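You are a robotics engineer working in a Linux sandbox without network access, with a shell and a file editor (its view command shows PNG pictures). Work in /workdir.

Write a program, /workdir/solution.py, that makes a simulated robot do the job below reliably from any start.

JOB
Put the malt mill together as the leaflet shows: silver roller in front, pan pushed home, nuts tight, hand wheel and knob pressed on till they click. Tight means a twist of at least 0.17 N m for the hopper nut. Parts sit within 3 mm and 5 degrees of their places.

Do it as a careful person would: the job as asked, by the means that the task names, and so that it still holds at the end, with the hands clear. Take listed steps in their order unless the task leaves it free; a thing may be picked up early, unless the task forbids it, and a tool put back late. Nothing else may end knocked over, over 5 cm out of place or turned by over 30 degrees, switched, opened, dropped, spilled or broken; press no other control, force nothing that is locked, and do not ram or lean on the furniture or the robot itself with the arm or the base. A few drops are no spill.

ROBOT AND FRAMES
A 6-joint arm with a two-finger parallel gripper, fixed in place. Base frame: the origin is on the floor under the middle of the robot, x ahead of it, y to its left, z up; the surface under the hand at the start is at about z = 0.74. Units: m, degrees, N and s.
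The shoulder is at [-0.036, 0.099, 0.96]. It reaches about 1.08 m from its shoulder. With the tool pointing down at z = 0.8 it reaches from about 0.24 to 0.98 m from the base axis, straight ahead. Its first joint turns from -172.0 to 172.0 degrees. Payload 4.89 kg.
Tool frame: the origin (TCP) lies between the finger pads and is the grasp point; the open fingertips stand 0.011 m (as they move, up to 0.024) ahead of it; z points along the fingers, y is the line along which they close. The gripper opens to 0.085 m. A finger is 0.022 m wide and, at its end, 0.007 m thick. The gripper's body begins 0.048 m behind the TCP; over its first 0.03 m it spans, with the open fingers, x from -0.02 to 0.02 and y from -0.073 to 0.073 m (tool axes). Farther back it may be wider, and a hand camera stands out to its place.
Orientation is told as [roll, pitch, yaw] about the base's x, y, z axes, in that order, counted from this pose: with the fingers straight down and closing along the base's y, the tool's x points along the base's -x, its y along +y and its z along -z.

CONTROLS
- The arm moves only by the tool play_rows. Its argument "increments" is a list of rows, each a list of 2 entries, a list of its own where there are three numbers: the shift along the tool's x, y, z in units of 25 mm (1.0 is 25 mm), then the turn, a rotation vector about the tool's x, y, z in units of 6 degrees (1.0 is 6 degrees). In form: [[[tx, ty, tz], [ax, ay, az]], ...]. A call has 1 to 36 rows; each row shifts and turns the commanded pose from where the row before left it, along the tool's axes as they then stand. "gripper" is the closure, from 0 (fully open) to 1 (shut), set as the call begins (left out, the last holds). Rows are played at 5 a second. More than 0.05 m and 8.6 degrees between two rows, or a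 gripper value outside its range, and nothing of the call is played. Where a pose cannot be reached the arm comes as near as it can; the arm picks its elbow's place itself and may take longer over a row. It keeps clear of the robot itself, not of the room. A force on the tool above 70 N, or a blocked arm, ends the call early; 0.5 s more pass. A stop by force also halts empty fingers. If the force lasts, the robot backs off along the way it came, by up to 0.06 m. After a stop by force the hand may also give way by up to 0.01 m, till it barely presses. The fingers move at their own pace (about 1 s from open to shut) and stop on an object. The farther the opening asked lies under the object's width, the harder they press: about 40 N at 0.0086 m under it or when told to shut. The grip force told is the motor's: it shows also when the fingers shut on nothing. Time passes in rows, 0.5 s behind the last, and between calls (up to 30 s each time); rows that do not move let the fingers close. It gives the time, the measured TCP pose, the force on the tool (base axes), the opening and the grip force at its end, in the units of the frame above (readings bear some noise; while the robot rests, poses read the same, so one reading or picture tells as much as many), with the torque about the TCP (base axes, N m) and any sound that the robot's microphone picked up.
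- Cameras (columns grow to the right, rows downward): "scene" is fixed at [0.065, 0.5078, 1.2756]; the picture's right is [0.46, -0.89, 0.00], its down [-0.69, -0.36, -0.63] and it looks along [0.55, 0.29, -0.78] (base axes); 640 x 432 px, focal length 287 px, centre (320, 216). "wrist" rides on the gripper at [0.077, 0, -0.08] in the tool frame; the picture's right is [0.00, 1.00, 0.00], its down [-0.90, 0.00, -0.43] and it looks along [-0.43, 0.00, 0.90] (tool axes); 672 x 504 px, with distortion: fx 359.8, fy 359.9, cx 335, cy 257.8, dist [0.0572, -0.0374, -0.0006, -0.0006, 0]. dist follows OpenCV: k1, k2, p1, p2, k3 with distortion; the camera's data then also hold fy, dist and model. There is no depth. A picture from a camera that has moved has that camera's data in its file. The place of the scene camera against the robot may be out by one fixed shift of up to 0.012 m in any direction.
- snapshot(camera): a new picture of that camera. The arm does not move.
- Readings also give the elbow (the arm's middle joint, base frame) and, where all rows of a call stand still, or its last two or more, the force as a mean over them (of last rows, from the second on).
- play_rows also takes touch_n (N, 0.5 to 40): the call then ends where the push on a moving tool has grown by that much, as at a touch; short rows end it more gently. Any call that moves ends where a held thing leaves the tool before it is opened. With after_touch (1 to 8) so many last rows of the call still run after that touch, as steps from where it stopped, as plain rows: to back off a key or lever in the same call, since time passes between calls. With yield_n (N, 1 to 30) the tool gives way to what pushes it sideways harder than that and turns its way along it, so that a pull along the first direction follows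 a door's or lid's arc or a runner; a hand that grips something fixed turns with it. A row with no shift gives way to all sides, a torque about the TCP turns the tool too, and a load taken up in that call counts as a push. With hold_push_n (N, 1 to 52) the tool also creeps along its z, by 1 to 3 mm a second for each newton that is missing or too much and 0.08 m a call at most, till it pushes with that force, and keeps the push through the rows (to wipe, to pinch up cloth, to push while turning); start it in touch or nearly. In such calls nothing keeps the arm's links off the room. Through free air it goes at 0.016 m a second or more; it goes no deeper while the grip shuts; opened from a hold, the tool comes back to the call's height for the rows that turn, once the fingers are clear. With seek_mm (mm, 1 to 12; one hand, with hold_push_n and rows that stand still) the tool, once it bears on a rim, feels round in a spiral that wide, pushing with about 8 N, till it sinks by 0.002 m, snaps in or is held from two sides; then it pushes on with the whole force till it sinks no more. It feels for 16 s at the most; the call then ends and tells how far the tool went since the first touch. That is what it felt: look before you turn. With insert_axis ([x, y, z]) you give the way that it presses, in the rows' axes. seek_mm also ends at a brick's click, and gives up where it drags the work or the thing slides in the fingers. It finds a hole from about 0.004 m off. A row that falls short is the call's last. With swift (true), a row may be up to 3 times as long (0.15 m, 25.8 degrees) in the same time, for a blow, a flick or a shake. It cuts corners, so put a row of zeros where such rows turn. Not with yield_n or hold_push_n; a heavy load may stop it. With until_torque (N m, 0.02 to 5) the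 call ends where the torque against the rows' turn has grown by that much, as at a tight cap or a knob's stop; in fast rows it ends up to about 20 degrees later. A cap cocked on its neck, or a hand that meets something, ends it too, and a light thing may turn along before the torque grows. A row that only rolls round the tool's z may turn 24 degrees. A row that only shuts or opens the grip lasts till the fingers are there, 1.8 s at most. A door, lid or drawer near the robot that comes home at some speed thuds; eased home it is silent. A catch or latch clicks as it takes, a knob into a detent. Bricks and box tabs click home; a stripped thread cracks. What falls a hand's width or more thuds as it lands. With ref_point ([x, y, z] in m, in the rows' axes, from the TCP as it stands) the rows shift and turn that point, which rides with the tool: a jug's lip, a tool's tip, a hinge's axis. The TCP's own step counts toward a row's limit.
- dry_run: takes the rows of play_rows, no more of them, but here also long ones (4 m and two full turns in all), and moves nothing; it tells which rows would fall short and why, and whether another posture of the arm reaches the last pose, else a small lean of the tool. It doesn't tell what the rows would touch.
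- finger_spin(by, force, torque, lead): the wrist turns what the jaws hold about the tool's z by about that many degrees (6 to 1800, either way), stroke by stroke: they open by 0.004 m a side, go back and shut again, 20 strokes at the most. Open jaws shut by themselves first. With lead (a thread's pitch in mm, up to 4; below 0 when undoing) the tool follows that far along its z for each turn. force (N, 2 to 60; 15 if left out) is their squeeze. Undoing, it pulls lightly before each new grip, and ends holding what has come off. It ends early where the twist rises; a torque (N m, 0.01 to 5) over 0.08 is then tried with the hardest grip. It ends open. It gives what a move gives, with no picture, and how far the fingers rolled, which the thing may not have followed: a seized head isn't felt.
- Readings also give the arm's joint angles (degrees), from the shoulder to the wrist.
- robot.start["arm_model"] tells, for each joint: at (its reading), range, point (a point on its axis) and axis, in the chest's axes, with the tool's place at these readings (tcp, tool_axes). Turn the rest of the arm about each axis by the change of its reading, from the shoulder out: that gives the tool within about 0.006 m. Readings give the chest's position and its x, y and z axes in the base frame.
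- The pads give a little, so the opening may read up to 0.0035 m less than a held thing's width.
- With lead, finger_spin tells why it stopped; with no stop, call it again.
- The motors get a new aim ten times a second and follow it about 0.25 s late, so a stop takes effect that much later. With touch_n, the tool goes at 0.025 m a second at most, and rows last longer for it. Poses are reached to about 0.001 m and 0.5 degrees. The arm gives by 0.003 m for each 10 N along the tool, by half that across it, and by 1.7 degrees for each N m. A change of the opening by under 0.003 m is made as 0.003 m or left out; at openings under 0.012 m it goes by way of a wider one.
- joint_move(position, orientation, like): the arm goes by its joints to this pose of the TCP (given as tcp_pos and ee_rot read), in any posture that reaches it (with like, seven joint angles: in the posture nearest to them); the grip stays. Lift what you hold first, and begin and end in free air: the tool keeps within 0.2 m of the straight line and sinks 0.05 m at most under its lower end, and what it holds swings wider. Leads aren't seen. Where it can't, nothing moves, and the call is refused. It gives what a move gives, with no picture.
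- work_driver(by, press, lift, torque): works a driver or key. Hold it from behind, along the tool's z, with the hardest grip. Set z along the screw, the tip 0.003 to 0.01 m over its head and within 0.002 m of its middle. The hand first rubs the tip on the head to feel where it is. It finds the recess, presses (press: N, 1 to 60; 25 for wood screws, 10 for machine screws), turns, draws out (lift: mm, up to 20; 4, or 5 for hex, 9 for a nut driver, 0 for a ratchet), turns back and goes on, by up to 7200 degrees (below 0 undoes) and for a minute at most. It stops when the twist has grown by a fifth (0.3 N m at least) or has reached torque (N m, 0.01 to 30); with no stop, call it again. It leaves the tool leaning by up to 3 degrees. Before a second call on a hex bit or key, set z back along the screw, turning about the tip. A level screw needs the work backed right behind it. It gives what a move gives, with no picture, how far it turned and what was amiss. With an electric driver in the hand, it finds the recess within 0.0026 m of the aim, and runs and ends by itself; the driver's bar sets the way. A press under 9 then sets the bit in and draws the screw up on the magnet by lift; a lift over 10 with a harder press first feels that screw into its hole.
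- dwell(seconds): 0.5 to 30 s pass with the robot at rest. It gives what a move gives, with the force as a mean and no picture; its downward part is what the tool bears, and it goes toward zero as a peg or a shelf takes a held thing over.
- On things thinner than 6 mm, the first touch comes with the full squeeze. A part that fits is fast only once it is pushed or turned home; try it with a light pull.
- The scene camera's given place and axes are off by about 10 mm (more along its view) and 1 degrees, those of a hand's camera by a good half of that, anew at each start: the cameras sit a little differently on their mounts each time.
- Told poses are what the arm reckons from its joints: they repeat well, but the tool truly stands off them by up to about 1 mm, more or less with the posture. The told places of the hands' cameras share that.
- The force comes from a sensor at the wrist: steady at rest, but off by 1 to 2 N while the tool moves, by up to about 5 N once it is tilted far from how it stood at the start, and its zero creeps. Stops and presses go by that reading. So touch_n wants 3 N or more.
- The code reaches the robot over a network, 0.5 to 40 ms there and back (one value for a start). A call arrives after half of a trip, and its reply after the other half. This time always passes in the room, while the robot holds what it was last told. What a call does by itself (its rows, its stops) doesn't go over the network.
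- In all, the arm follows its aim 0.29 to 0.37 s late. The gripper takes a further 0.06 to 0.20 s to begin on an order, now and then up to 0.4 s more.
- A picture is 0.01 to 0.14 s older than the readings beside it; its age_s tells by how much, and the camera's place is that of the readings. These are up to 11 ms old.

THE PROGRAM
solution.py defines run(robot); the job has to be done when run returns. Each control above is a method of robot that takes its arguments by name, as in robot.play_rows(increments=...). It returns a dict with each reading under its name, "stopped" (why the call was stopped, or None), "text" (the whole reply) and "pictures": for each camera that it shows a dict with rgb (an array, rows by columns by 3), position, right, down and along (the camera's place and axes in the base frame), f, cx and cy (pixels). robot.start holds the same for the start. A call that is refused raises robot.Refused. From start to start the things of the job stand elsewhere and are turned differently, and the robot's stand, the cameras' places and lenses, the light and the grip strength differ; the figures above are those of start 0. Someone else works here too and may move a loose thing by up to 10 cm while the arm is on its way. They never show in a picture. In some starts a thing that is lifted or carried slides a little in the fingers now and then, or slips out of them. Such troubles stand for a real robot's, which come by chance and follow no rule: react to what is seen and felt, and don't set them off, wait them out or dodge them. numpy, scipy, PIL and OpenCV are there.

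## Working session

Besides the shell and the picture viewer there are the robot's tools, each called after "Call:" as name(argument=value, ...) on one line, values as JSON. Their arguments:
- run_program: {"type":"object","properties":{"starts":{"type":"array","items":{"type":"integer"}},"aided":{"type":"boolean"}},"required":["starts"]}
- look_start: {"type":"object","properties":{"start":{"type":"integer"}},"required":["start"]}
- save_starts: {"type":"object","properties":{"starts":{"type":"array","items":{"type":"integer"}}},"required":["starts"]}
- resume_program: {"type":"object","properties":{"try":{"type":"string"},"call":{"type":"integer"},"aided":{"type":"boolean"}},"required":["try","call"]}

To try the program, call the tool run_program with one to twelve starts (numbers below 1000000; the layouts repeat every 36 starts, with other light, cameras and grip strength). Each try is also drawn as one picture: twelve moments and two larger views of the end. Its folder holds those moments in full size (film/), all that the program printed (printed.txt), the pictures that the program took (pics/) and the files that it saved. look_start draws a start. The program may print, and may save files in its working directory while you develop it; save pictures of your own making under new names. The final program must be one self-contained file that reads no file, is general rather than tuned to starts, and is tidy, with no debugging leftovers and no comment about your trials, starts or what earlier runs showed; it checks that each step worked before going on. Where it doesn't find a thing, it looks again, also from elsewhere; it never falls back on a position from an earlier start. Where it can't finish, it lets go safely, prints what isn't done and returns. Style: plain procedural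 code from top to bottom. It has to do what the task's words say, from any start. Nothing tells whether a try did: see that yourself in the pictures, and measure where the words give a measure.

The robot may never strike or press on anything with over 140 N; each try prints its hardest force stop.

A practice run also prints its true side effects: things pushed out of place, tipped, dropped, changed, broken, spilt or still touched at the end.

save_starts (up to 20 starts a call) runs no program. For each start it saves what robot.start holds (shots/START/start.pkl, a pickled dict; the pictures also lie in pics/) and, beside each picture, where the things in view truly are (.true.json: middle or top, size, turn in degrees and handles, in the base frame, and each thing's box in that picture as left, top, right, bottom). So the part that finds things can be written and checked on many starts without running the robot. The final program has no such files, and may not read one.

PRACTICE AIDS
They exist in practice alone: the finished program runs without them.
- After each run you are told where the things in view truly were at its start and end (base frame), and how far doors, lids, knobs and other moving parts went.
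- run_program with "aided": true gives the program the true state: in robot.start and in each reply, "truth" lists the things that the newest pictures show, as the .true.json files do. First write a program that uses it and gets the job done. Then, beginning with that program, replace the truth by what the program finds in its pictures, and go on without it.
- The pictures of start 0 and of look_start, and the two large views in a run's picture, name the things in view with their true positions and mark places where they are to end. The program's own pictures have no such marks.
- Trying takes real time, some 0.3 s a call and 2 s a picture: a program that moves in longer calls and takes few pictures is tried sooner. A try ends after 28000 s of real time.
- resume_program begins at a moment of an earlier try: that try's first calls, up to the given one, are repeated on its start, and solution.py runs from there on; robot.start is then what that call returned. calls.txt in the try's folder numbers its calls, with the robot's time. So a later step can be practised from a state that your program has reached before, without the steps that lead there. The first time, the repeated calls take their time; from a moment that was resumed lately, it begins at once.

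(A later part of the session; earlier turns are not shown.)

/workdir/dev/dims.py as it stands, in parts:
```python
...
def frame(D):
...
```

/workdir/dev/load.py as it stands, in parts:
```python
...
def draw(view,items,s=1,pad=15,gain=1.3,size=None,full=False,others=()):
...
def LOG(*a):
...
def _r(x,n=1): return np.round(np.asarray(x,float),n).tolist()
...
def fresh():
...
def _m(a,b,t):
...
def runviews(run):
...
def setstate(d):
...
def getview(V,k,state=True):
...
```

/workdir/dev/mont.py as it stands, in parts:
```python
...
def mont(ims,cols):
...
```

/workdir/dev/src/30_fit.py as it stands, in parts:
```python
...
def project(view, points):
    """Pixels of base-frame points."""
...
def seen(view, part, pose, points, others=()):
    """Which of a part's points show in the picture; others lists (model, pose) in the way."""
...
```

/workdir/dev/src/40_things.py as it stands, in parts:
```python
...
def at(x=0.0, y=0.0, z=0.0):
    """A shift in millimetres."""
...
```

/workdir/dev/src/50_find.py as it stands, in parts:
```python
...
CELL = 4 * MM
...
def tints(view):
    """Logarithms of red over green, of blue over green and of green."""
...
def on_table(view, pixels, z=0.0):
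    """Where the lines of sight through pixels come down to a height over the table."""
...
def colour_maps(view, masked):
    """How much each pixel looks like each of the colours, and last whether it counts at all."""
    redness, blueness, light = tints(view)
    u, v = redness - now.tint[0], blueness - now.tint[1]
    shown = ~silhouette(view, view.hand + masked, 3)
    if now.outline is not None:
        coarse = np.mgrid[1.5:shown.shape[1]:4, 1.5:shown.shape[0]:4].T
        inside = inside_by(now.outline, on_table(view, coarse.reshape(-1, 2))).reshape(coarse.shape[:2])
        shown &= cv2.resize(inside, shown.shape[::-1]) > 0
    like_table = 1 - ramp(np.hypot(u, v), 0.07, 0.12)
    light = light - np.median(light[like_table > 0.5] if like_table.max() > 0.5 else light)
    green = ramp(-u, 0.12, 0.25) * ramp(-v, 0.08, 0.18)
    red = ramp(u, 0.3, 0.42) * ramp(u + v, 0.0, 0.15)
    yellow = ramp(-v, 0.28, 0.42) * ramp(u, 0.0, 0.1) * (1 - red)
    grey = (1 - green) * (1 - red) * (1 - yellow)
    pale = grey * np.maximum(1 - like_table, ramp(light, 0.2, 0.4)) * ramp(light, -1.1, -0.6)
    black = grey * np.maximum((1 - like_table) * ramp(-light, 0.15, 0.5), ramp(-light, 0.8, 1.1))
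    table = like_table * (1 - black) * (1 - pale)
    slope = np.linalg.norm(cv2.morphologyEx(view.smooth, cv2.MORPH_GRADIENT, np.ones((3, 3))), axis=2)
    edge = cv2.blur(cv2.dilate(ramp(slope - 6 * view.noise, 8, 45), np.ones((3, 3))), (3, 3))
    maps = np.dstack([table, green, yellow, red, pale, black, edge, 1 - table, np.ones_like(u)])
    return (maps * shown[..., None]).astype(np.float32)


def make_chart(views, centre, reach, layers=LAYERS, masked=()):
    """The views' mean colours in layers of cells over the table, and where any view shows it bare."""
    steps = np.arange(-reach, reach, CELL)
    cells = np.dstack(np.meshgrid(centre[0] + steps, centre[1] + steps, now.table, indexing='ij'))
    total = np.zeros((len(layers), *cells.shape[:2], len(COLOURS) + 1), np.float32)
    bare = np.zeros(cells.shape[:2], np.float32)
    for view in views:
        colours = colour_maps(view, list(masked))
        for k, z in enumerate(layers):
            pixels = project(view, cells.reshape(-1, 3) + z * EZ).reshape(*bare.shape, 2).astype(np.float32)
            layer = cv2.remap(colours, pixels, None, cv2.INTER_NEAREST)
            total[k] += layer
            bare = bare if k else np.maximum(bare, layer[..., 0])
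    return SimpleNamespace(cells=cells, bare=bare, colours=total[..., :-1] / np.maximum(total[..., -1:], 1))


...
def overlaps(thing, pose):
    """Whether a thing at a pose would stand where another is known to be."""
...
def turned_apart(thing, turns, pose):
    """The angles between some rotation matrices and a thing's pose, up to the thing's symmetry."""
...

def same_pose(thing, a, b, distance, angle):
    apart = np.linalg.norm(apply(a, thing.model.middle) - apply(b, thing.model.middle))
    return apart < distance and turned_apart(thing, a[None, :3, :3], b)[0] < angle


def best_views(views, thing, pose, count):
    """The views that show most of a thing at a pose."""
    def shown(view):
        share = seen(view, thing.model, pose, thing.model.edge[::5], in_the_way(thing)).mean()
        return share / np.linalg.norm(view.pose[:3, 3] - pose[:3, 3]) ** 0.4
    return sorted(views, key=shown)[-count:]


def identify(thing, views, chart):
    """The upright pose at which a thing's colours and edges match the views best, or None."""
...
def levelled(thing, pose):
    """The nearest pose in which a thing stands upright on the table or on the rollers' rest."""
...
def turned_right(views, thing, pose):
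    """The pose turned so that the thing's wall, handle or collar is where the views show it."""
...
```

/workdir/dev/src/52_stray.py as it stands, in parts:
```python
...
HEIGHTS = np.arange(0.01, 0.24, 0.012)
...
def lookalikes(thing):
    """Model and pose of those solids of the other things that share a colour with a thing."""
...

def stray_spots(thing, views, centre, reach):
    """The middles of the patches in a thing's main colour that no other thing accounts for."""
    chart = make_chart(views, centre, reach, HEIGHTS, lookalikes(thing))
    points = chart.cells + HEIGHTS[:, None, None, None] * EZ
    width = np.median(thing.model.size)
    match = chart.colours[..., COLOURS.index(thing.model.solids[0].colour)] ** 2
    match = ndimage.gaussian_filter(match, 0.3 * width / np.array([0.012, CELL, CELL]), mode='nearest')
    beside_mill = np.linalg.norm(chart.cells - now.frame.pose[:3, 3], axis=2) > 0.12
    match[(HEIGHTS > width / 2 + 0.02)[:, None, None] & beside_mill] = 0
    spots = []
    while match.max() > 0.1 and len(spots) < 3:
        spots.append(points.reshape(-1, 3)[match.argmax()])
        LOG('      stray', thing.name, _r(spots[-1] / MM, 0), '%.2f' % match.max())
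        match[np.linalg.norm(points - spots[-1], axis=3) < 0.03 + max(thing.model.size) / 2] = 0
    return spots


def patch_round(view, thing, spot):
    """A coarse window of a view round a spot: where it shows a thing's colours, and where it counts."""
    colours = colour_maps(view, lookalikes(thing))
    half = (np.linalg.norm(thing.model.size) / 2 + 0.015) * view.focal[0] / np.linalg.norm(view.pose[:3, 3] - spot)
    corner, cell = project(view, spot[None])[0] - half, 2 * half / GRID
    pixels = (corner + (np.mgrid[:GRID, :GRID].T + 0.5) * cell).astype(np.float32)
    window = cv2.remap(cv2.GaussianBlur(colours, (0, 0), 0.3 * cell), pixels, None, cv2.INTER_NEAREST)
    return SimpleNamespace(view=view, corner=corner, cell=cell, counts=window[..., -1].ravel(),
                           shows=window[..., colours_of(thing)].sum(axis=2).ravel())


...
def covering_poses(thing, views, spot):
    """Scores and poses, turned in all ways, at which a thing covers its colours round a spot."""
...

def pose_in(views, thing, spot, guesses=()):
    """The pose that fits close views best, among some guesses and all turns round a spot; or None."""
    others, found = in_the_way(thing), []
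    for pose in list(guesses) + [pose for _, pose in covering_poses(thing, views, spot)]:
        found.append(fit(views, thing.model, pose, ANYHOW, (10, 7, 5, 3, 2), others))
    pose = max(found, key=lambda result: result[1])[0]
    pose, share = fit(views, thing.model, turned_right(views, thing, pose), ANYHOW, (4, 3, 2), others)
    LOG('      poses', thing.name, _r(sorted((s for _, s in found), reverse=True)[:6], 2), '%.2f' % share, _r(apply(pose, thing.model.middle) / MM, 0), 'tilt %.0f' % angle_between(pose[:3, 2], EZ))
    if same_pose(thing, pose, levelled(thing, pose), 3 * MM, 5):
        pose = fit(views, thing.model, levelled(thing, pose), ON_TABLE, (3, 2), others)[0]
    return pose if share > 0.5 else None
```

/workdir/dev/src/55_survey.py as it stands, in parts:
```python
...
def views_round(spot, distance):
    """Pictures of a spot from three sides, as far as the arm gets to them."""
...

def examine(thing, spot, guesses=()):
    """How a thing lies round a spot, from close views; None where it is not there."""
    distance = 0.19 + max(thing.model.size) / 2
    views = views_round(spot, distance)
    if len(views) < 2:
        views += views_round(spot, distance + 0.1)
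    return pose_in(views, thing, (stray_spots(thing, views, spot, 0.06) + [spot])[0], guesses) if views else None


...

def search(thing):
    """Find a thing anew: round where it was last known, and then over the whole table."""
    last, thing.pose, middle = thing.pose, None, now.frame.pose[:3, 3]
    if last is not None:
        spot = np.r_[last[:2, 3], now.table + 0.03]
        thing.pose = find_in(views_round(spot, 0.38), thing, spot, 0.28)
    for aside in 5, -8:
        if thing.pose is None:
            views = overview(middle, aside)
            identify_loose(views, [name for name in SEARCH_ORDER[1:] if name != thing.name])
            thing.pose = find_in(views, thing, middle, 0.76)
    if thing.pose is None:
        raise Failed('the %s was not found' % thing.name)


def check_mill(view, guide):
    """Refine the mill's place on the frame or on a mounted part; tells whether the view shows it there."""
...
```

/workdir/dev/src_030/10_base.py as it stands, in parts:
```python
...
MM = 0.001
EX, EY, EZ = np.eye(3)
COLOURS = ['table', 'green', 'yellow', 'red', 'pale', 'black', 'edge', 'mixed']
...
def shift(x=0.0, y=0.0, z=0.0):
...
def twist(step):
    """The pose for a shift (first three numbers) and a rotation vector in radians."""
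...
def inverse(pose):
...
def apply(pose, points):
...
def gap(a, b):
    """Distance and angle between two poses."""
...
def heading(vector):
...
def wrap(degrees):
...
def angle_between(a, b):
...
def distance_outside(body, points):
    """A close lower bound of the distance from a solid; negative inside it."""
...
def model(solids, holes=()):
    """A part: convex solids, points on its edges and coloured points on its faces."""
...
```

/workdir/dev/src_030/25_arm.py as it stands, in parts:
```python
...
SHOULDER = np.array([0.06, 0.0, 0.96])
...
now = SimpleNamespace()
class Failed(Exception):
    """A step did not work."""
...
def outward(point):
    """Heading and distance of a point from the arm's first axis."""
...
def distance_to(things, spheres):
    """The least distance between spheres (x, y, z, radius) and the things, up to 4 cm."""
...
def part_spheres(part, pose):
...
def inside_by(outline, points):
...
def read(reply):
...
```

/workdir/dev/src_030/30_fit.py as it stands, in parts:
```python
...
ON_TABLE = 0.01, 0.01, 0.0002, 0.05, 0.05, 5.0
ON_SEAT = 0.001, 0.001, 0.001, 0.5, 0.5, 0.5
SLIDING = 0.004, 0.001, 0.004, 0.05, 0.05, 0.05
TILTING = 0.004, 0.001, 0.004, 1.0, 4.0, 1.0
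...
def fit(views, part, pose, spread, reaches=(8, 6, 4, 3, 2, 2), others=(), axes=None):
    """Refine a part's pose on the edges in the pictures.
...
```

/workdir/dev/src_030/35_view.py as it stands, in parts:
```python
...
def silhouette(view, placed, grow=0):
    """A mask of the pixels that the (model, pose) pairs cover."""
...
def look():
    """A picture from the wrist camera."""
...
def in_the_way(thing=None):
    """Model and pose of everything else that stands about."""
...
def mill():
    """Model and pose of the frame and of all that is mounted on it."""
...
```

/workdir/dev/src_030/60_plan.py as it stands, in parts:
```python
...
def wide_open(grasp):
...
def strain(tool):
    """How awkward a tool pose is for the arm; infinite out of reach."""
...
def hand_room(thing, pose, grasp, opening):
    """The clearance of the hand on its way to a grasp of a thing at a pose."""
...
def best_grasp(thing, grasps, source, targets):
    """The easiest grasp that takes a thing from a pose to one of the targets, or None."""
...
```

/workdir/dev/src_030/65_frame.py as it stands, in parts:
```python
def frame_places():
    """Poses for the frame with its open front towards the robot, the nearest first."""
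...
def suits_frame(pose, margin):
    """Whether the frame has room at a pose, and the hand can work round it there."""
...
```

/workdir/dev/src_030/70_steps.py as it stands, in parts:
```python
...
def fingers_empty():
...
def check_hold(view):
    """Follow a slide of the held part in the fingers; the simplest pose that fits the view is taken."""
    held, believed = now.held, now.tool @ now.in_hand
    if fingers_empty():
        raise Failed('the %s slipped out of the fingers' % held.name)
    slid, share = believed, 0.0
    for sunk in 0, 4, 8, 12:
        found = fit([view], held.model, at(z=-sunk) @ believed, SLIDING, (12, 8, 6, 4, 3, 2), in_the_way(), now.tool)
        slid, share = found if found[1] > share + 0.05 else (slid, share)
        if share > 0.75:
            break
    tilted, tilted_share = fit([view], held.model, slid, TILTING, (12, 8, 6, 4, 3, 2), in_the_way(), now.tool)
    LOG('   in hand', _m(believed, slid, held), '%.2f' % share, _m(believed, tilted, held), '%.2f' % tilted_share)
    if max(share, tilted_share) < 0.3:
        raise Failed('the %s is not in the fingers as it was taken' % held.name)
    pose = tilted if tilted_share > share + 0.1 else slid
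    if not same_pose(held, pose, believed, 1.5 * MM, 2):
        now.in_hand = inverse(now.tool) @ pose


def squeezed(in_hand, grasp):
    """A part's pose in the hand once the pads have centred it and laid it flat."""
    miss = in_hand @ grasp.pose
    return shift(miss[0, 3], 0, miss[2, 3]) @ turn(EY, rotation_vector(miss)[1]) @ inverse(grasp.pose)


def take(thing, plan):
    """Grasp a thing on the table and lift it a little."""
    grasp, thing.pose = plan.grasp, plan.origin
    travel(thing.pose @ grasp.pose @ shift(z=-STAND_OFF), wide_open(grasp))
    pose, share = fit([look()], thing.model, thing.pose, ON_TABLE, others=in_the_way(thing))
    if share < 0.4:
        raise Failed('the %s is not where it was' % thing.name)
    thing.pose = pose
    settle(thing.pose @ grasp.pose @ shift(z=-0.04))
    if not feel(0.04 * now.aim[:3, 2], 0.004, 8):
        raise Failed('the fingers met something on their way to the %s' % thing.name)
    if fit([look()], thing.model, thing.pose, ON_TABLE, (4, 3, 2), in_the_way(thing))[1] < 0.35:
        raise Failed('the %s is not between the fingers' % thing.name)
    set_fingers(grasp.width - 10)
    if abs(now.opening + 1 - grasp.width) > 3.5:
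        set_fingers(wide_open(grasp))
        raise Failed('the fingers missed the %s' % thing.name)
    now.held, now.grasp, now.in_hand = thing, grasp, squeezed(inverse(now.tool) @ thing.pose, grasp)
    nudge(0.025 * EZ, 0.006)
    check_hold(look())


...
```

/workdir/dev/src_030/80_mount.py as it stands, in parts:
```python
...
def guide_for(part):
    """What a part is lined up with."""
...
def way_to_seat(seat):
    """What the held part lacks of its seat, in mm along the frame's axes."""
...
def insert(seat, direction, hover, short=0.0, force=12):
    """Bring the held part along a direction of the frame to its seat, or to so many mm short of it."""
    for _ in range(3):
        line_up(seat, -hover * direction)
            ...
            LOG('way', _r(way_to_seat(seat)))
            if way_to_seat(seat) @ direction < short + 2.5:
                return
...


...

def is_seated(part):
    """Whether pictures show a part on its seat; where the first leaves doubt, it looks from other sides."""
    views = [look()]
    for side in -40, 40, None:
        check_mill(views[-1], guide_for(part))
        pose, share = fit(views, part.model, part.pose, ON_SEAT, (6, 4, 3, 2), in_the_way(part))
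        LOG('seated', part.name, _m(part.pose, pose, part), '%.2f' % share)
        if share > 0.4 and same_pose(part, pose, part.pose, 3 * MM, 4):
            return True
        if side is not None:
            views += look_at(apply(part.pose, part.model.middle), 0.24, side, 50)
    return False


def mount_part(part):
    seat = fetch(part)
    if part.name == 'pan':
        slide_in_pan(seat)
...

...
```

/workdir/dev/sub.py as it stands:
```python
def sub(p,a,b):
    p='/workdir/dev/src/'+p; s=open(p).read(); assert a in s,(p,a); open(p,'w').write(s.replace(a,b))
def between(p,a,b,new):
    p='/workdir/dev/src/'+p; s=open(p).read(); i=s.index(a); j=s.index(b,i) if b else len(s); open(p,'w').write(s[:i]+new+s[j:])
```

View /workdir/dev/v.png

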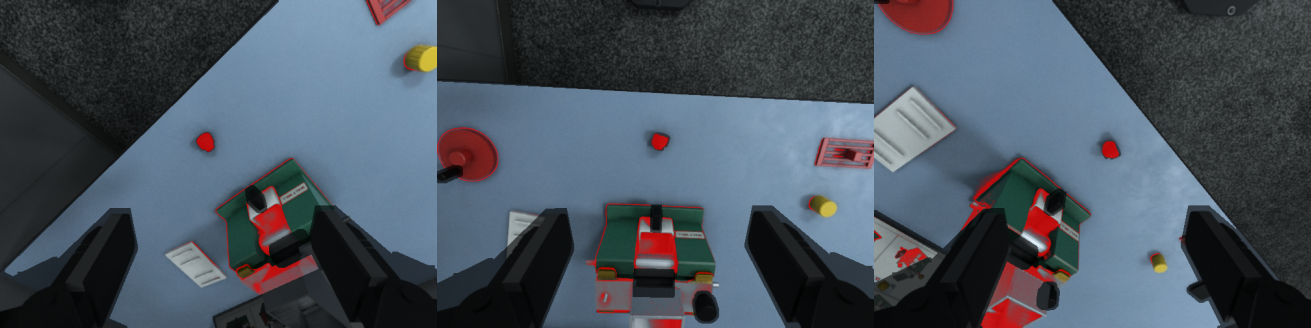

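```bash
cd /workdir && cat > dev/t12.py <<'E'
exec(open('/workdir/dev/load.py').read())
for run in sorted(glob.glob('/workdir/runs/029*')+glob.glob('/workdir/runs/030*'))[::2]:
    V=runviews(run.split('/')[-1]);ks=[k for k in V if V[k]['things'][0][0] is not None and 'png' in V[k]]
    acc={c:[] for c in COLOURS};tab=[]
    for k in ks[9:15]+ks[15::6]:
        v=getview(V,k)
        if now.tint is None: continue
        r,b,l=tints(v);u,w=r-now.tint[0],b-now.tint[1];lt=np.hypot(u,w)<0.09
        if lt.mean()<0.05: continue
        m=np.median(l[lt]);tab.append(m)
        for t in now.things:
            if t.pose is None or t is now.held or t.name=='leaflet': continue
            s=seen(v,t.model,t.pose,t.model.face,in_the_way(t))
            if not s.any(): continue
            px=project(v,apply(t.pose,t.model.face[s])).round().astype(int)
            for c in np.unique(t.model.colour[s]): acc[COLOURS[c]]+=list(l[px[:,1],px[:,0]][t.model.colour[s]==c]-m)
    print(run.split('_')[-1].ljust(8),'table %3.0f'%np.exp(np.median(tab)),*['%s %s'%(c,np.percentile(acc[c],q).round(1)) for c,q in(('black',[25,50,75,90]),('pale',[3,10,25,50]),('green',[50]))])
E
python3 dev/t12.py
```

```text
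start0   table 123 black [-1.4 -1.1 -0.7 -0.5] pale [-1.2 -0.8 -0.4 -0.2] green [-0.6]
start19  table 110 black [-1.3 -1.  -0.7 -0.5] pale [-1.3 -0.8 -0.5 -0.2] green [-0.6]
start3   table  96 black [-1.4 -1.1 -0.8 -0.4] pale [-1.2 -0.8 -0.5 -0.2] green [-0.6]
start4   table 100 black [-1.3 -1.  -0.7 -0.5] pale [-1.  -0.6 -0.3 -0.1] green [-0.6]
start6   table 102 black [-1.4 -1.1 -0.9 -0.6] pale [-1.2 -0.8 -0.5 -0.2] green [-0.6]
start8   table  93 black [-1.3 -1.  -0.8 -0.6] pale [-1.2 -0.8 -0.4 -0.2] green [-0.6]
start10  table 113 black [-1.4 -1.2 -1.  -0.6] pale [-1.2 -0.9 -0.5 -0.3] green [-0.6]
start13  table 128 black [-1.3 -1.  -0.7 -0.4] pale [-1.2 -0.9 -0.5 -0.3] green [-0.6]
start15  table 106 black [-1.3 -1.  -0.7 -0.4] pale [-1.3 -0.9 -0.6 -0.3] green [-0.6]
start18  table 101 black [-1.4 -1.1 -0.8 -0.5] pale [-1.2 -0.8 -0.4 -0.2] green [-0.6]
start21  table  93 black [-1.3 -1.  -0.7 -0.4] pale [-1.1 -0.7 -0.4 -0.2] green [-0.5]
start23  table 111 black [-1.4 -1.1 -0.8 -0.5] pale [-1.1 -0.8 -0.5 -0.3] green [-0.6]
```

```bash
cd /workdir && cat > /tmp/ed.py <<'E'
exec(open('/workdir/dev/sub.py').read())
sub('50_find.py',"""    return (maps * shown[..., None]).astype(np.float32)""","""    doubtful = pale * black * silhouette(view, mill())
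    return (maps * (shown * (1 - doubtful))[..., None]).astype(np.float32)""")
sub('50_find.py',"""    return SimpleNamespace(cells=cells, bare=bare, colours=total[..., :-1] / np.maximum(total[..., -1:], 1))""",
"""    return SimpleNamespace(cells=cells, bare=bare, colours=total[..., :-1] / np.maximum(total[..., -1:], 1),
                           witnesses=total[..., -1])""")
between('52_stray.py',"def stray_spots","def patch_round",'''def stray_spots(thing, views, centre, reach):
    """The middles of the patches in a thing's main colour that no other thing accounts for."""
    chart = make_chart(views, centre, reach, HEIGHTS, lookalikes(thing))
    points = chart.cells + HEIGHTS[:, None, None, None] * EZ
    width = np.median(thing.model.size)
    match = chart.colours[..., COLOURS.index(thing.model.solids[0].colour)] ** 2 * np.minimum(chart.witnesses / 2, 1)
    match = ndimage.gaussian_filter(match, 0.3 * width / np.array([0.012, CELL, CELL]), mode='nearest')
    beside_mill = np.linalg.norm(chart.cells - now.frame.pose[:3, 3], axis=2) > 0.12
    match[(HEIGHTS > width / 2 + 0.02)[:, None, None] & beside_mill] = 0
    spots = []
    while len(spots) < 6 and match.max() > (0.4 * best if spots else 0.05):
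        best = best if spots else match.max()
        spots.append(points.reshape(-1, 3)[match.argmax()])
        LOG('      stray', thing.name, _r(spots[-1] / MM, 0), '%.2f' % match.max())
        match[np.linalg.norm(points - spots[-1], axis=3) < 0.03 + max(thing.model.size) / 2] = 0
    return spots


'''.replace('''    spots = []
    while len(spots) < 6 and match.max() > (0.4 * best if spots else 0.05):
        best = best if spots else match.max()
''','''    spots, least = [], max(0.3 * match.max(), 0.04)
    while len(spots) < 6 and match.max() > least:
'''))
between('52_stray.py',"def pose_in",None,'''def pose_in(views, thing, spot, guesses=()):
    """The pose that fits the views best, among some guesses and all turns round a spot, and its share."""
    others, found = in_the_way(thing), [(None, 0.0)]
    mounted = [other for other in now.things if other.on_mill is not None and other is not thing]
    for pose in list(guesses) + [pose for _, pose in covering_poses(thing, views, spot)]:
        pose, share = fit(views, thing.model, pose, ANYHOW, (10, 7, 5, 3, 2), others)
        if distance_to(mounted, part_spheres(thing.model, pose)) > -4 * MM:
            found.append((pose, share))
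    pose = max(found, key=lambda result: result[1])[0]
    if pose is None:
        return None, 0.0
    pose, share = fit(views, thing.model, turned_right(views, thing, pose), ANYHOW, (4, 3, 2), others)
    LOG('      poses', thing.name, _r(sorted((s for _, s in found), reverse=True)[:5], 2), '%.2f' % share, _r(apply(pose, thing.model.middle) / MM, 0), 'tilt %.0f' % angle_between(pose[:3, 2], EZ))
    if same_pose(thing, pose, levelled(thing, pose), 3 * MM, 5):
        pose = fit(views, thing.model, levelled(thing, pose), ON_TABLE, (3, 2), others)[0]
    return pose, share
''')
between('55_survey.py',"def examine","def search",'''def examine(thing, guess):
    """How a thing lies at about a guessed pose, from close views; None where it is not there."""
    spot, distance = apply(guess, thing.model.middle), 0.19 + max(thing.model.size) / 2
    views = views_round(spot, distance)
    if len(views) < 2:
        views += views_round(spot, distance + 0.1)
    pose, share = pose_in(views, thing, spot, [guess]) if views else (None, 0.0)
    return pose if share > 0.5 else None


def find_in(views, thing, centre, reach):
    """Examine the likeliest of the places round a centre where the views hint at a thing."""
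    standing = identify(thing, views, make_chart(views, centre, reach, masked=mill()))
    hints = [] if standing is None else [(apply(standing, thing.model.middle), [standing])]
    hints += [(spot, []) for spot in stray_spots(thing, views, centre, reach)]
    found = [pose_in(best_views(views, thing, shift(*spot), 3), thing, spot, guesses) for spot, guesses in hints]
    guesses = [pose for pose, share in sorted(found, key=lambda result: -result[1])[:3] if share > 0.35]
    return next((pose for pose in (examine(thing, guess) for guess in guesses) if pose is not None), None)


''')
E
python3 /tmp/ed.py && cat > dev/t10.py <<'E'
exec(open('/workdir/dev/load.py').read())
VERB=True
def test(run,ks,name,idx=0):
    V=runviews(run);views=[getview(V,k) for k in ks]
    t=[t for t in now.things if t.name==name][idx];t.pose=None
    t0=time.time()
    c=on_table(views[1],views[1].centre[None],0.03)[0]
    spots=stray_spots(t,views,c,0.28);t1=time.time()
    p,s=max((pose_in(views,t,sp) for sp in spots),key=lambda r:r[1]);print(run,name,'time %.1f %.1f'%(t1-t0,time.time()-t1))
    return [draw(v,[(t.model,p)],size=200) for v in views] if p is not None else []
def after(run,what,nth=0):
    L=open(glob.glob('/workdir/runs/%s*/log.txt'%run)[0]).read().split('> search '+what)[nth+1]
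    import re
    return [int(x) for x in re.findall(r'#(\d+) look',L)[:3]]
ims=test('030_start24',(327,329,331),'nut',1)
ims+=test('030_start15',after('030_start15','keeper'),'keeper',0)+test('030_start15',after('030_start15','hopper'),'hopper')+test('029_start30',after('029_start30','lid'),'lid')
cv2.imwrite('/workdir/dev/v.png',mont(ims,6))
E
python3 dev/t10.py
```

```text
      stray nut [536.0, 552.0, 786.0] 0.79
      stray nut [432.0, 428.0, 750.0] 0.69
      stray nut [520.0, 528.0, 822.0] 0.59
      stray nut [548.0, 572.0, 750.0] 0.53
      poses nut [0.38, 0.32, 0.3, 0.29, 0.28] 0.38 [522.0, 542.0, 793.0] tilt 34
      poses nut [0.73, 0.54, 0.54, 0.53, 0.52] 0.74 [429.0, 431.0, 752.0] tilt 87
      poses nut [0.42, 0.4, 0.4, 0.4, 0.39] 0.41 [519.0, 521.0, 821.0] tilt 45
      poses nut [0.46, 0.45, 0.35, 0.34, 0.34] 0.49 [553.0, 576.0, 755.0] tilt 20
030_start24 nut time 0.3 8.1
      stray keeper [273.0, 486.0, 750.0] 0.69
      poses keeper [0.73, 0.72, 0.64, 0.56, 0.54] 0.75 [287.0, 486.0, 751.0] tilt 101
030_start15 keeper time 0.2 2.3
      stray hopper [597.0, 729.0, 762.0] 0.72
      stray hopper [337.0, 785.0, 762.0] 0.44
      stray hopper [533.0, 713.0, 846.0] 0.35
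      poses hopper [0.35, 0.32, 0.31, 0.29, 0.29] 0.34 [604.0, 740.0, 794.0] tilt 157
      poses hopper [0.86, 0.42, 0.33, 0.33, 0.33] 0.86 [326.0, 777.0, 776.0] tilt 0
      poses hopper [0.29, 0.28, 0.28, 0.27, 0.25] 0.27 [570.0, 726.0, 823.0] tilt 62
030_start15 hopper time 0.3 13.3
      stray lid [589.0, -212.0, 750.0] 0.69
      poses lid [0.9, 0.9, 0.89, 0.88, 0.88] 0.87 [593.0, -211.0, 753.0] tilt 1
029_start30 lid time 0.2 2.7
```

View /workdir/dev/v.png

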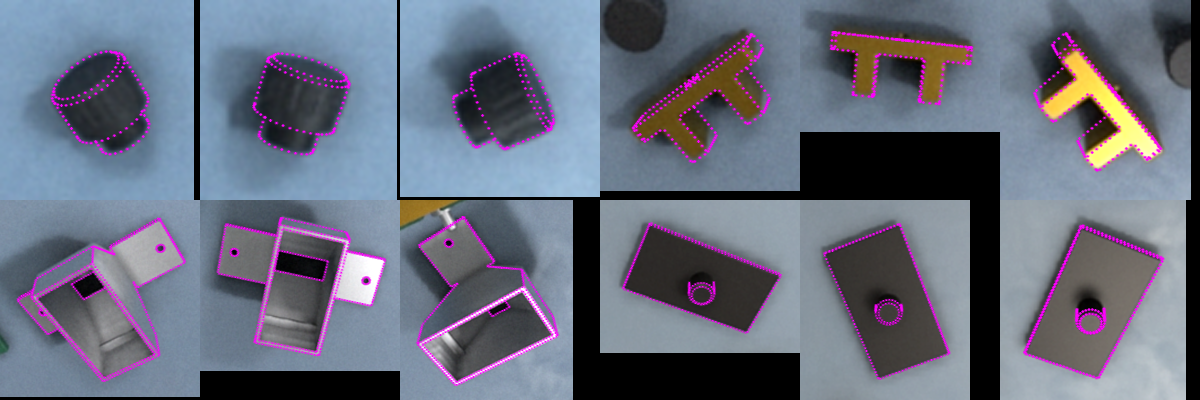

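```bash
cd /workdir && cat > /tmp/ed.py <<'E'
exec(open('/workdir/dev/sub.py').read())
between('50_find.py','def same_pose','def best_views','''def displacement(thing, a, b):
    """How far a thing at one pose sticks out of the space that it takes at another."""
    corners = apply(inverse(b) @ a, np.vstack([body.corners for body in thing.model.solids]))
    return np.min([distance_outside(body, corners) for body in thing.model.solids], axis=0).max()


def fit_widely(views, thing, pose, spread):
    """Fit from a pose and, while the edges match poorly, from others scattered by the spread."""
    chance, others = np.random.default_rng(0), in_the_way(thing)
    best = fit(views, thing.model, pose, spread, others=others)
    for _ in range(16):
        if best[1] > 0.85:
            break
        step = twist(chance.normal(size=6) * np.r_[spread[:3], np.radians(spread[3:])])
        middle = shift(*apply(best[0], thing.model.middle))
        found = fit(views, thing.model, middle @ step @ inverse(middle) @ best[0], spread, others=others)
        best = found if found[1] > best[1] + 0.05 else best
    return best


''')
sub('50_find.py','''        if any(same_pose(thing, pose, old, 0.015, 25) for old in tried) or \\
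                sum(gap(pose, old)[0] < 0.05 for old in tried) > 4 or overlaps(thing, pose):
            continue
''','''        apart = [np.linalg.norm(apply(pose - old, thing.model.middle)) for old in tried]
        alike = [way < 0.015 and turned_apart(thing, old[None, :3, :3], pose)[0] < 25 for way, old in zip(apart, tried)]
        if any(alike) or sum(way < 0.05 for way in apart) > 4 or overlaps(thing, pose):
            continue
''')
sub('52_stray.py',"pose, share = fit(views, thing.model, turned_right(views, thing, pose), ANYHOW, (4, 3, 2), others)","pose, share = fit_widely(views, thing, turned_right(views, thing, pose), ANYHOW)")
sub('52_stray.py',"if same_pose(thing, pose, levelled(thing, pose), 3 * MM, 5):","if displacement(thing, pose, levelled(thing, pose)) < 3 * MM:")
between('70_steps.py',"    slid, share = believed, 0.0","def squeezed",'''    pose, share = fit([view], held.model, believed, SLIDING, (3, 2, 2), in_the_way(), now.tool)
    LOG('   tight', _m(believed, pose, held), '%.2f' % share)
    for sunk, spread in (0, SLIDING), (4, SLIDING), (8, SLIDING), (12, SLIDING), (None, TILTING):
        if share < 0.8 or sunk is None:
            start = pose if sunk is None else at(z=-sunk) @ believed
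            found = fit([view], held.model, start, spread, (12, 8, 6, 4, 3, 2), in_the_way(), now.tool)
            pose, share = found if found[1] > share + 0.1 else (pose, share)
    LOG('   in hand', _m(believed, pose, held), '%.2f' % share)
    if share < 0.3:
        raise Failed('the %s is not in the fingers as it was taken' % held.name)
    if displacement(held, pose, believed) > (0.8 if share > 0.8 else 1.5) * MM:
        now.in_hand = inverse(now.tool) @ pose


''')
sub('70_steps.py',"pose, share = fit([look()], thing.model, thing.pose, ON_TABLE, others=in_the_way(thing))","pose, share = fit_widely([look()], thing, thing.pose, ON_TABLE)")
between('80_mount.py','def is_seated','def mount_part','''def is_seated(part):
    """Whether pictures show a part on its seat; where the first leaves doubt, it looks from other sides."""
    views = [look()]
    check_mill(views[0], guide_for(part))
    pose, share = fit(views, part.model, part.pose, ON_SEAT, (4, 3, 2), in_the_way(part))
    LOG('seated', part.name, _m(part.pose, pose, part), '%.2f' % share)
    if share > 0.7 and displacement(part, pose, part.pose) < 2 * MM:
        return True
    views += views_round(apply(part.pose, part.model.middle), 0.25)
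    pose, share = fit(views, part.model, part.pose, ON_SEAT, (4, 3, 2), in_the_way(part))
    other, other_share = fit_widely(views, part, pose, ANYHOW)
    LOG('examined', part.name, len(views), _m(part.pose, pose, part), '%.2f' % share, _m(part.pose, other, part), '%.2f' % other_share)
    pose, share = (other, other_share) if other_share > share + 0.05 else (pose, share)
    return share > 0.35 and displacement(part, pose, part.pose) < 3 * MM


''')
sub('80_mount.py',"if way_to_seat(seat) @ direction < short + 2.5:","if way_to_seat(seat) @ direction < short + (2.2 if seeking else 1.5):")
E
python3 /tmp/ed.py && cat > dev/t13.py <<'E'
exec(open('/workdir/dev/load.py').read())
out=[]
def LOG(*a): out.append(a)
for run in sorted(glob.glob('/workdir/runs/030*')+glob.glob('/workdir/runs/029*')):
    V=runviews(run.split('/')[-1])
    for k in V:
        if V[k]['held'] and 'png' in V[k]:
            v=getview(V,k);out.clear();b=now.in_hand
            if fingers_empty(): continue
            if now.held is not now.frame and np.linalg.norm(now.tool[:2,3]-now.frame.pose[:2,3])<0.13: check_mill(v,guide_for(now.held))
            try: check_hold(v)
            except Failed: pass
            d=displacement(now.held,b,now.in_hand)/MM
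            if d>1.6 or float(out[-1][-1])<0.6: print(run.split('/')[-1][:11],k,now.held.name,'%.1f'%d,*[str(x).replace(',','') for o in out[-2:] for x in o[1:]])
E
python3 dev/t13.py
```

```text
029_start0 39 frame 3.8 [0.1 -0.1 -0.9 -0.1 -0.1 0.1] 0.67 [0.6 -0.0 -1.6 -0.3 -1.0 0.0] 0.81
029_start0 461 lid 6.3 [-0.3 -1.1 2.6 0.0 -0.0 0.0] 0.30 [2.8 5.6 -0.3 -0.3 0.5 -0.3] 0.60
029_start0 520 knob 2.3 [0.4 0.4 2.3 -0.0 -0.0 -0.0] 0.84 [0.4 0.4 2.3 -0.0 -0.0 -0.0] 0.84
029_start1 39 frame 2.0 [-0.2 -0.2 -0.3 -0.1 -0.1 0.1] 0.61 [-0.1 -0.2 -0.6 -0.2 -0.6 0.1] 0.75
029_start1 58 pan 2.0 [0.1 0.5 0.1 0.0 0.0 0.0] 0.59 [0.2 0.4 0.9 0.9 -0.0 -0.0] 0.72
029_start1 453 guard 6.0 [0.8 -0.2 -1.6 -0.0 0.0 0.0] 0.53 [0.3 -0.2 -6.0 -0.0 -0.0 0.0] 0.82
029_start1 474 lid 2.0 [-0.0 1.1 -0.2 0.0 0.0 0.0] 0.60 [-0.0 2.0 -0.4 -0.0 0.0 -0.0] 0.80
029_start1 493 knob 1.9 [-0.5 0.3 1.8 -0.0 -0.0 0.0] 0.89 [-0.5 0.3 1.8 -0.0 -0.0 0.0] 0.89
029_start19 40 frame 2.5 [0.2 0.1 -0.3 0.1 0.1 -0.1] 0.60 [-0.2 -0.6 -0.7 -0.3 0.7 -0.3] 0.89
029_start19 539 knob 1.9 [-0.7 0.0 -0.5 -0.0 -0.0 0.0] 0.43 [-1.0 0.1 1.6 0.0 0.0 -0.0] 0.92
029_start2 39 frame 7.2 [0.0 0.1 -0.5 0.1 0.0 0.1] 0.54 [-1.3 -0.0 -2.6 0.3 2.2 -0.0] 0.82
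029_start2 59 pan 3.5 [0.0 0.8 -0.1 -0.0 -0.0 -0.0] 0.78 [0.0 -0.6 2.3 1.0 -0.0 -0.1] 0.89
029_start2 541 knob 5.1 [-0.4 -0.2 0.1 0.0 0.0 -0.0] 0.61 [1.1 -0.7 5.0 0.0 0.0 -0.0] 0.80
029_start3 512 knob 1.9 [0.6 0.2 1.8 -0.0 0.0 -0.0] 0.90 [0.6 0.2 1.8 -0.0 0.0 -0.0] 0.90
029_start30 488 guard 5.3 [-1.1 -0.3 -1.3 0.0 0.0 0.0] 0.47 [-0.5 -0.1 -5.2 -0.0 0.0 -0.0] 0.91
029_start30 543 knob 2.0 [0.5 0.1 1.9 -0.0 -0.0 0.0] 0.87 [0.5 0.1 1.9 -0.0 -0.0 0.0] 0.87
029_start30 585 hand wheel 3.4 [0.1 0.1 0.4 0.0 0.0 0.0] 0.41 [-1.4 -0.1 -3.2 0.0 -0.0 -0.0] 0.90
029_start4 39 frame 3.2 [-0.4 -0.5 -0.5 -0.0 -0.1 0.1] 0.58 [0.1 -0.5 -1.4 0.0 -1.1 0.1] 0.82
029_start4 58 pan 0.0 [0.0 0.5 -0.4 -0.0 0.0 -0.0] 0.58 [0.0 0.5 -0.4 -0.0 0.0 -0.0] 0.58
029_start4 164 keeper 1.9 [-0.0 -0.1 -1.9 -0.0 -0.0 0.0] 0.98 [-0.0 -0.1 -1.9 -0.0 -0.0 0.0] 0.98
029_start4 511 knob 2.4 [-0.2 -0.2 2.4 -0.0 -0.0 0.0] 0.86 [-0.2 -0.2 2.4 -0.0 -0.0 0.0] 0.86
029_start5 39 frame 2.9 [0.0 0.2 -0.4 0.0 0.1 -0.0] 0.72 [-0.4 0.4 -1.0 0.3 0.8 -0.0] 0.87
029_start5 58 pan 2.3 [0.1 1.0 0.1 0.0 -0.0 -0.0] 0.74 [0.2 1.0 1.1 1.1 -0.1 -0.1] 0.86
029_start6 40 frame 4.5 [-0.1 -0.1 -0.6 0.0 -0.0 0.0] 0.56 [0.5 0.0 -2.1 -0.0 -1.4 0.0] 0.79
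029_start6 507 knob 2.4 [-0.4 0.0 2.4 0.0 -0.0 -0.0] 0.88 [-0.4 0.0 2.4 0.0 -0.0 -0.0] 0.88
029_start7 39 frame 4.2 [0.1 -0.0 -0.3 -0.1 -0.1 0.0] 0.64 [0.6 -0.1 -1.6 -0.3 -1.2 0.2] 0.78
029_start7 515 knob 1.8 [-0.3 0.0 1.8 -0.0 0.0 -0.0] 0.87 [-0.3 0.0 1.8 -0.0 0.0 -0.0] 0.87
029_start8 459 guard 3.1 [-0.5 -0.2 -0.5 -0.0 0.0 0.0] 0.59 [0.7 -0.1 -3.1 -0.0 -0.0 0.0] 0.90
029_start8 504 knob 1.9 [0.1 0.0 1.9 -0.0 0.0 -0.0] 0.86 [0.1 0.0 1.9 -0.0 0.0 -0.0] 0.86
029_start8 506 knob 3.9 [-0.3 -0.1 -1.1 0.0 -0.0 -0.0] 0.48 [1.2 -0.2 3.7 0.0 -0.0 0.0] 0.76
029_start9 38 frame 3.1 [-0.2 -0.0 -0.2 0.1 -0.1 0.1] 0.65 [0.2 -0.1 -1.0 0.2 -1.0 0.3] 0.84
029_start9 56 pan 1.7 [-0.4 0.2 -0.3 0.0 -0.0 -0.0] 0.55 [-0.5 1.4 0.6 0.4 -0.1 -0.0] 0.92
029_start9 513 knob 2.5 [0.6 -0.2 2.4 0.0 0.0 -0.0] 0.83 [0.6 -0.2 2.4 0.0 0.0 -0.0] 0.83
030_start10 41 frame 3.5 [-0.2 -0.2 -0.8 0.1 -0.1 0.1] 0.72 [0.2 -0.2 -1.5 0.4 -0.8 0.3] 0.89
030_start10 570 knob 0.0 [0.2 -0.2 1.3 0.0 0.0 -0.0] 0.41 [0.2 -0.2 1.3 0.0 0.0 -0.0] 0.41
030_start10 573 knob 0.0 [-0.4 -0.0 1.0 0.0 0.0 -0.0] 0.39 [-0.4 -0.0 1.0 0.0 0.0 -0.0] 0.39
030_start10 622 knob 0.0 [0.0 -0.1 -0.8 0.0 0.0 0.0] 0.40 [0.0 -0.1 -0.8 0.0 0.0 0.0] 0.40
030_start11 40 frame 4.4 [-0.0 -0.1 -1.2 0.1 0.1 -0.0] 0.62 [-0.6 -0.2 -2.2 0.3 1.0 -0.1] 0.89
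030_start11 59 pan 2.3 [0.1 0.6 0.1 0.0 -0.0 -0.0] 0.71 [0.1 0.5 1.1 1.0 0.0 -0.1] 0.87
030_start11 476 knob 1.8 [-0.7 -0.1 1.7 0.0 -0.0 0.0] 0.92 [-0.7 -0.1 1.7 0.0 -0.0 0.0] 0.92
030_start13 496 knob 1.7 [0.2 -0.1 1.7 -0.0 -0.0 -0.0] 0.89 [0.2 -0.1 1.7 -0.0 -0.0 -0.0] 0.89
030_start14 41 frame 3.5 [-0.3 0.0 -0.7 0.0 -0.1 0.1] 0.58 [0.2 0.0 -1.5 0.2 -1.0 0.3] 0.85
030_start14 474 knob 1.8 [0.3 -0.2 1.8 0.0 -0.0 -0.0] 0.84 [0.3 -0.2 1.8 0.0 -0.0 -0.0] 0.84
030_start15 180 keeper 24.6 [-0.5 -0.5 2.8 -0.0 -0.0 -0.0] 0.14 [0.1 1.7 -22.9 -3.1 0.1 -0.2] 0.59
030_start15 511 guard 2.1 [-0.2 -0.2 -1.4 0.0 -0.0 0.0] 0.65 [-0.2 -0.4 -2.0 -0.0 0.0 -0.0] 0.90
030_start18 42 frame 3.3 [0.2 -0.5 0.4 -0.1 0.1 0.0] 0.57 [-0.5 -0.5 -0.7 -0.1 1.2 0.0] 0.76
030_start18 469 lid 9.0 [-0.1 0.2 -0.4 0.0 0.0 -0.0] 0.18 [6.7 3.1 -5.2 -0.0 0.0 0.0] 0.79
030_start18 490 lid 1.6 [-0.2 0.1 -0.2 -0.0 -0.0 -0.0] 0.62 [-1.3 0.2 -0.9 -0.0 -0.0 -0.0] 0.77
030_start18 497 lid 0.0 [-0.3 0.3 -0.4 -0.0 -0.0 -0.0] 0.57 [-0.3 0.3 -0.4 -0.0 -0.0 -0.0] 0.57
030_start18 507 lid 0.0 [0.2 0.2 0.3 0.0 -0.0 -0.0] 0.53 [0.2 0.2 0.3 0.0 -0.0 -0.0] 0.53
030_start18 527 knob 2.0 [0.3 -0.6 2.0 0.0 0.0 -0.0] 0.80 [0.3 -0.6 2.0 0.0 0.0 -0.0] 0.80
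030_start18 529 knob 2.3 [-0.3 -0.1 2.3 -0.0 0.0 -0.0] 0.78 [-0.3 -0.1 2.3 -0.0 0.0 -0.0] 0.78
030_start20 41 frame 3.5 [-0.2 0.1 -0.8 -0.0 -0.1 0.0] 0.65 [0.1 0.3 -1.7 0.2 -0.9 0.2] 0.86
030_start20 121 keeper 3.0 [0.2 0.1 -3.0 -0.0 -0.0 0.0] 0.99 [0.2 0.1 -3.0 -0.0 -0.0 0.0] 0.99
030_start20 495 knob 2.1 [-0.7 -0.3 2.0 0.0 -0.0 -0.0] 0.83 [-0.7 -0.3 2.0 0.0 -0.0 -0.0] 0.83
030_start21 55 pan 3.1 [-0.0 1.2 -0.6 0.0 0.0 0.0] 0.75 [0.1 0.2 1.7 1.2 -0.1 -0.1] 0.88
030_start21 552 knob 2.6 [-0.6 0.2 2.6 0.0 -0.0 -0.0] 0.88 [-0.6 0.2 2.6 0.0 -0.0 -0.0] 0.88
030_start22 482 lid 3.9 [-0.0 -0.3 -1.0 0.0 0.0 0.0] 0.47 [-0.0 -3.8 -0.8 0.0 0.0 0.0] 0.94
030_start22 502 knob 2.3 [-0.5 0.1 2.2 -0.0 -0.0 0.0] 0.88 [-0.5 0.1 2.2 -0.0 -0.0 0.0] 0.88
030_start23 38 frame 3.0 [-0.1 -0.2 -0.3 0.2 -0.1 0.1] 0.72 [0.3 -0.3 -1.0 0.3 -0.9 0.2] 0.89
030_start24 400 nut 0.0 [1.0 0.2 0.8 0.0 -0.0 0.0] 0.15 [1.0 0.2 0.8 0.0 -0.0 0.0] 0.15
```

```bash
cd /workdir
cat > dev/t14.py <<'E'
exec(open('/workdir/dev/load.py').read())
fresh();d=L(sorted(glob.glob('/workdir/runs/030_start16*/state_*.pkl'))[0]);setstate(d)
f=now.frame;print(outward(f.pose[:3,3]),wrap(heading(f.pose[:3,1])-outward(f.pose[:3,3])[0]))
for t in now.things: print(t.name,_r(t.pose[:3,3],3),round(heading(t.pose[:3,0])),_r(outward(t.pose[:3,3]),2))
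P=frame_places();print(len(P))
others=[t for t in now.things if t is not f]
D=[distance_to(others,part_spheres(f.model,p)) for p in P]
print('room>15',sum(x>0.015 for x in D),'>5',sum(x>0.005 for x in D))
S=[p for p,x in zip(P,D) if x>0.005 and suits_frame(p,0.005)];print('suits',len(S))
print([best_grasp(f,f.shifting,f.pose,[p]) is not None for p in S][:30])
for g in f.shifting: print(strain(f.pose@g.pose),hand_room(f,f.pose,g,wide_open(g)))
im=np.full((700,700,3),255,np.uint8)
to=lambda p:np.c_[350-(p[:,1]-0.55)*600,350-(p[:,0]-0.5)*600].astype(np.int32)
for t in now.things:
    for b in t.model.solids: cv2.polylines(im,[cv2.convexHull(to(apply(t.pose,b.corners)))],True,(0,0,0))
    cv2.putText(im,t.name,tuple(to(t.pose[None,:3,3])[0].tolist()),0,.4,(0,0,255))
g=np.dstack(np.meshgrid(np.arange(-.1,1.1,.01),np.arange(-.1,1.2,.01))).reshape(-1,2)
for q in to(g[np.abs(inside_by(now.outline,g))<.005]): cv2.circle(im,tuple(q.tolist()),1,(255,0,0))
for r in .55,.78: cv2.circle(im,tuple(to(SHOULDER[None])[0].tolist()),int(r*600),(0,200,0))
cv2.imwrite('/workdir/dev/v.png',im)
E
python3 dev/t14.py
```

```text
(np.float64(53.52177279822142), np.float64(0.8024519321982677)) -17.979537608704703
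frame [0.537, 0.645, 0.739] -54 [53.52, 0.8]
pan [0.248, 0.676, 0.74] 11 [74.5, 0.7]
black roller [0.732, 0.46, 0.745] 118 [34.42, 0.81]
silver roller [0.66, 0.421, 0.745] -62 [35.06, 0.73]
keeper [0.674, 0.6, 0.739] 149 [44.34, 0.86]
keeper [0.51, 0.417, 0.74] 56 [42.85, 0.61]
hopper [0.305, 0.937, 0.74] 83 [75.33, 0.97]
nut [0.348, 0.475, 0.74] -5 [58.75, 0.56]
nut [0.309, 0.563, 0.74] 4 [66.15, 0.62]
guard [0.439, 0.547, 0.74] 44 [55.28, 0.67]
lid [0.414, 0.754, 0.74] 52 [64.87, 0.83]
knob [0.074, 0.815, 0.74] -2 [88.99, 0.82]
hand wheel [0.602, 0.3, 0.739] -19 [28.94, 0.62]
rest [0.695, 0.441, 0.739] 118 [34.75, 0.77]
leaflet [0.827, 0.614, 0.745] -46 [38.71, 0.98]
420
room>15 0 >5 12
suits 12
[True, True, True, True, True, True, True, True, True, True, True, True]
0.002633418855436669 0.04
0.5007399208727092 0.04
0.0003508037185011304 0.04
inf -1.0
```

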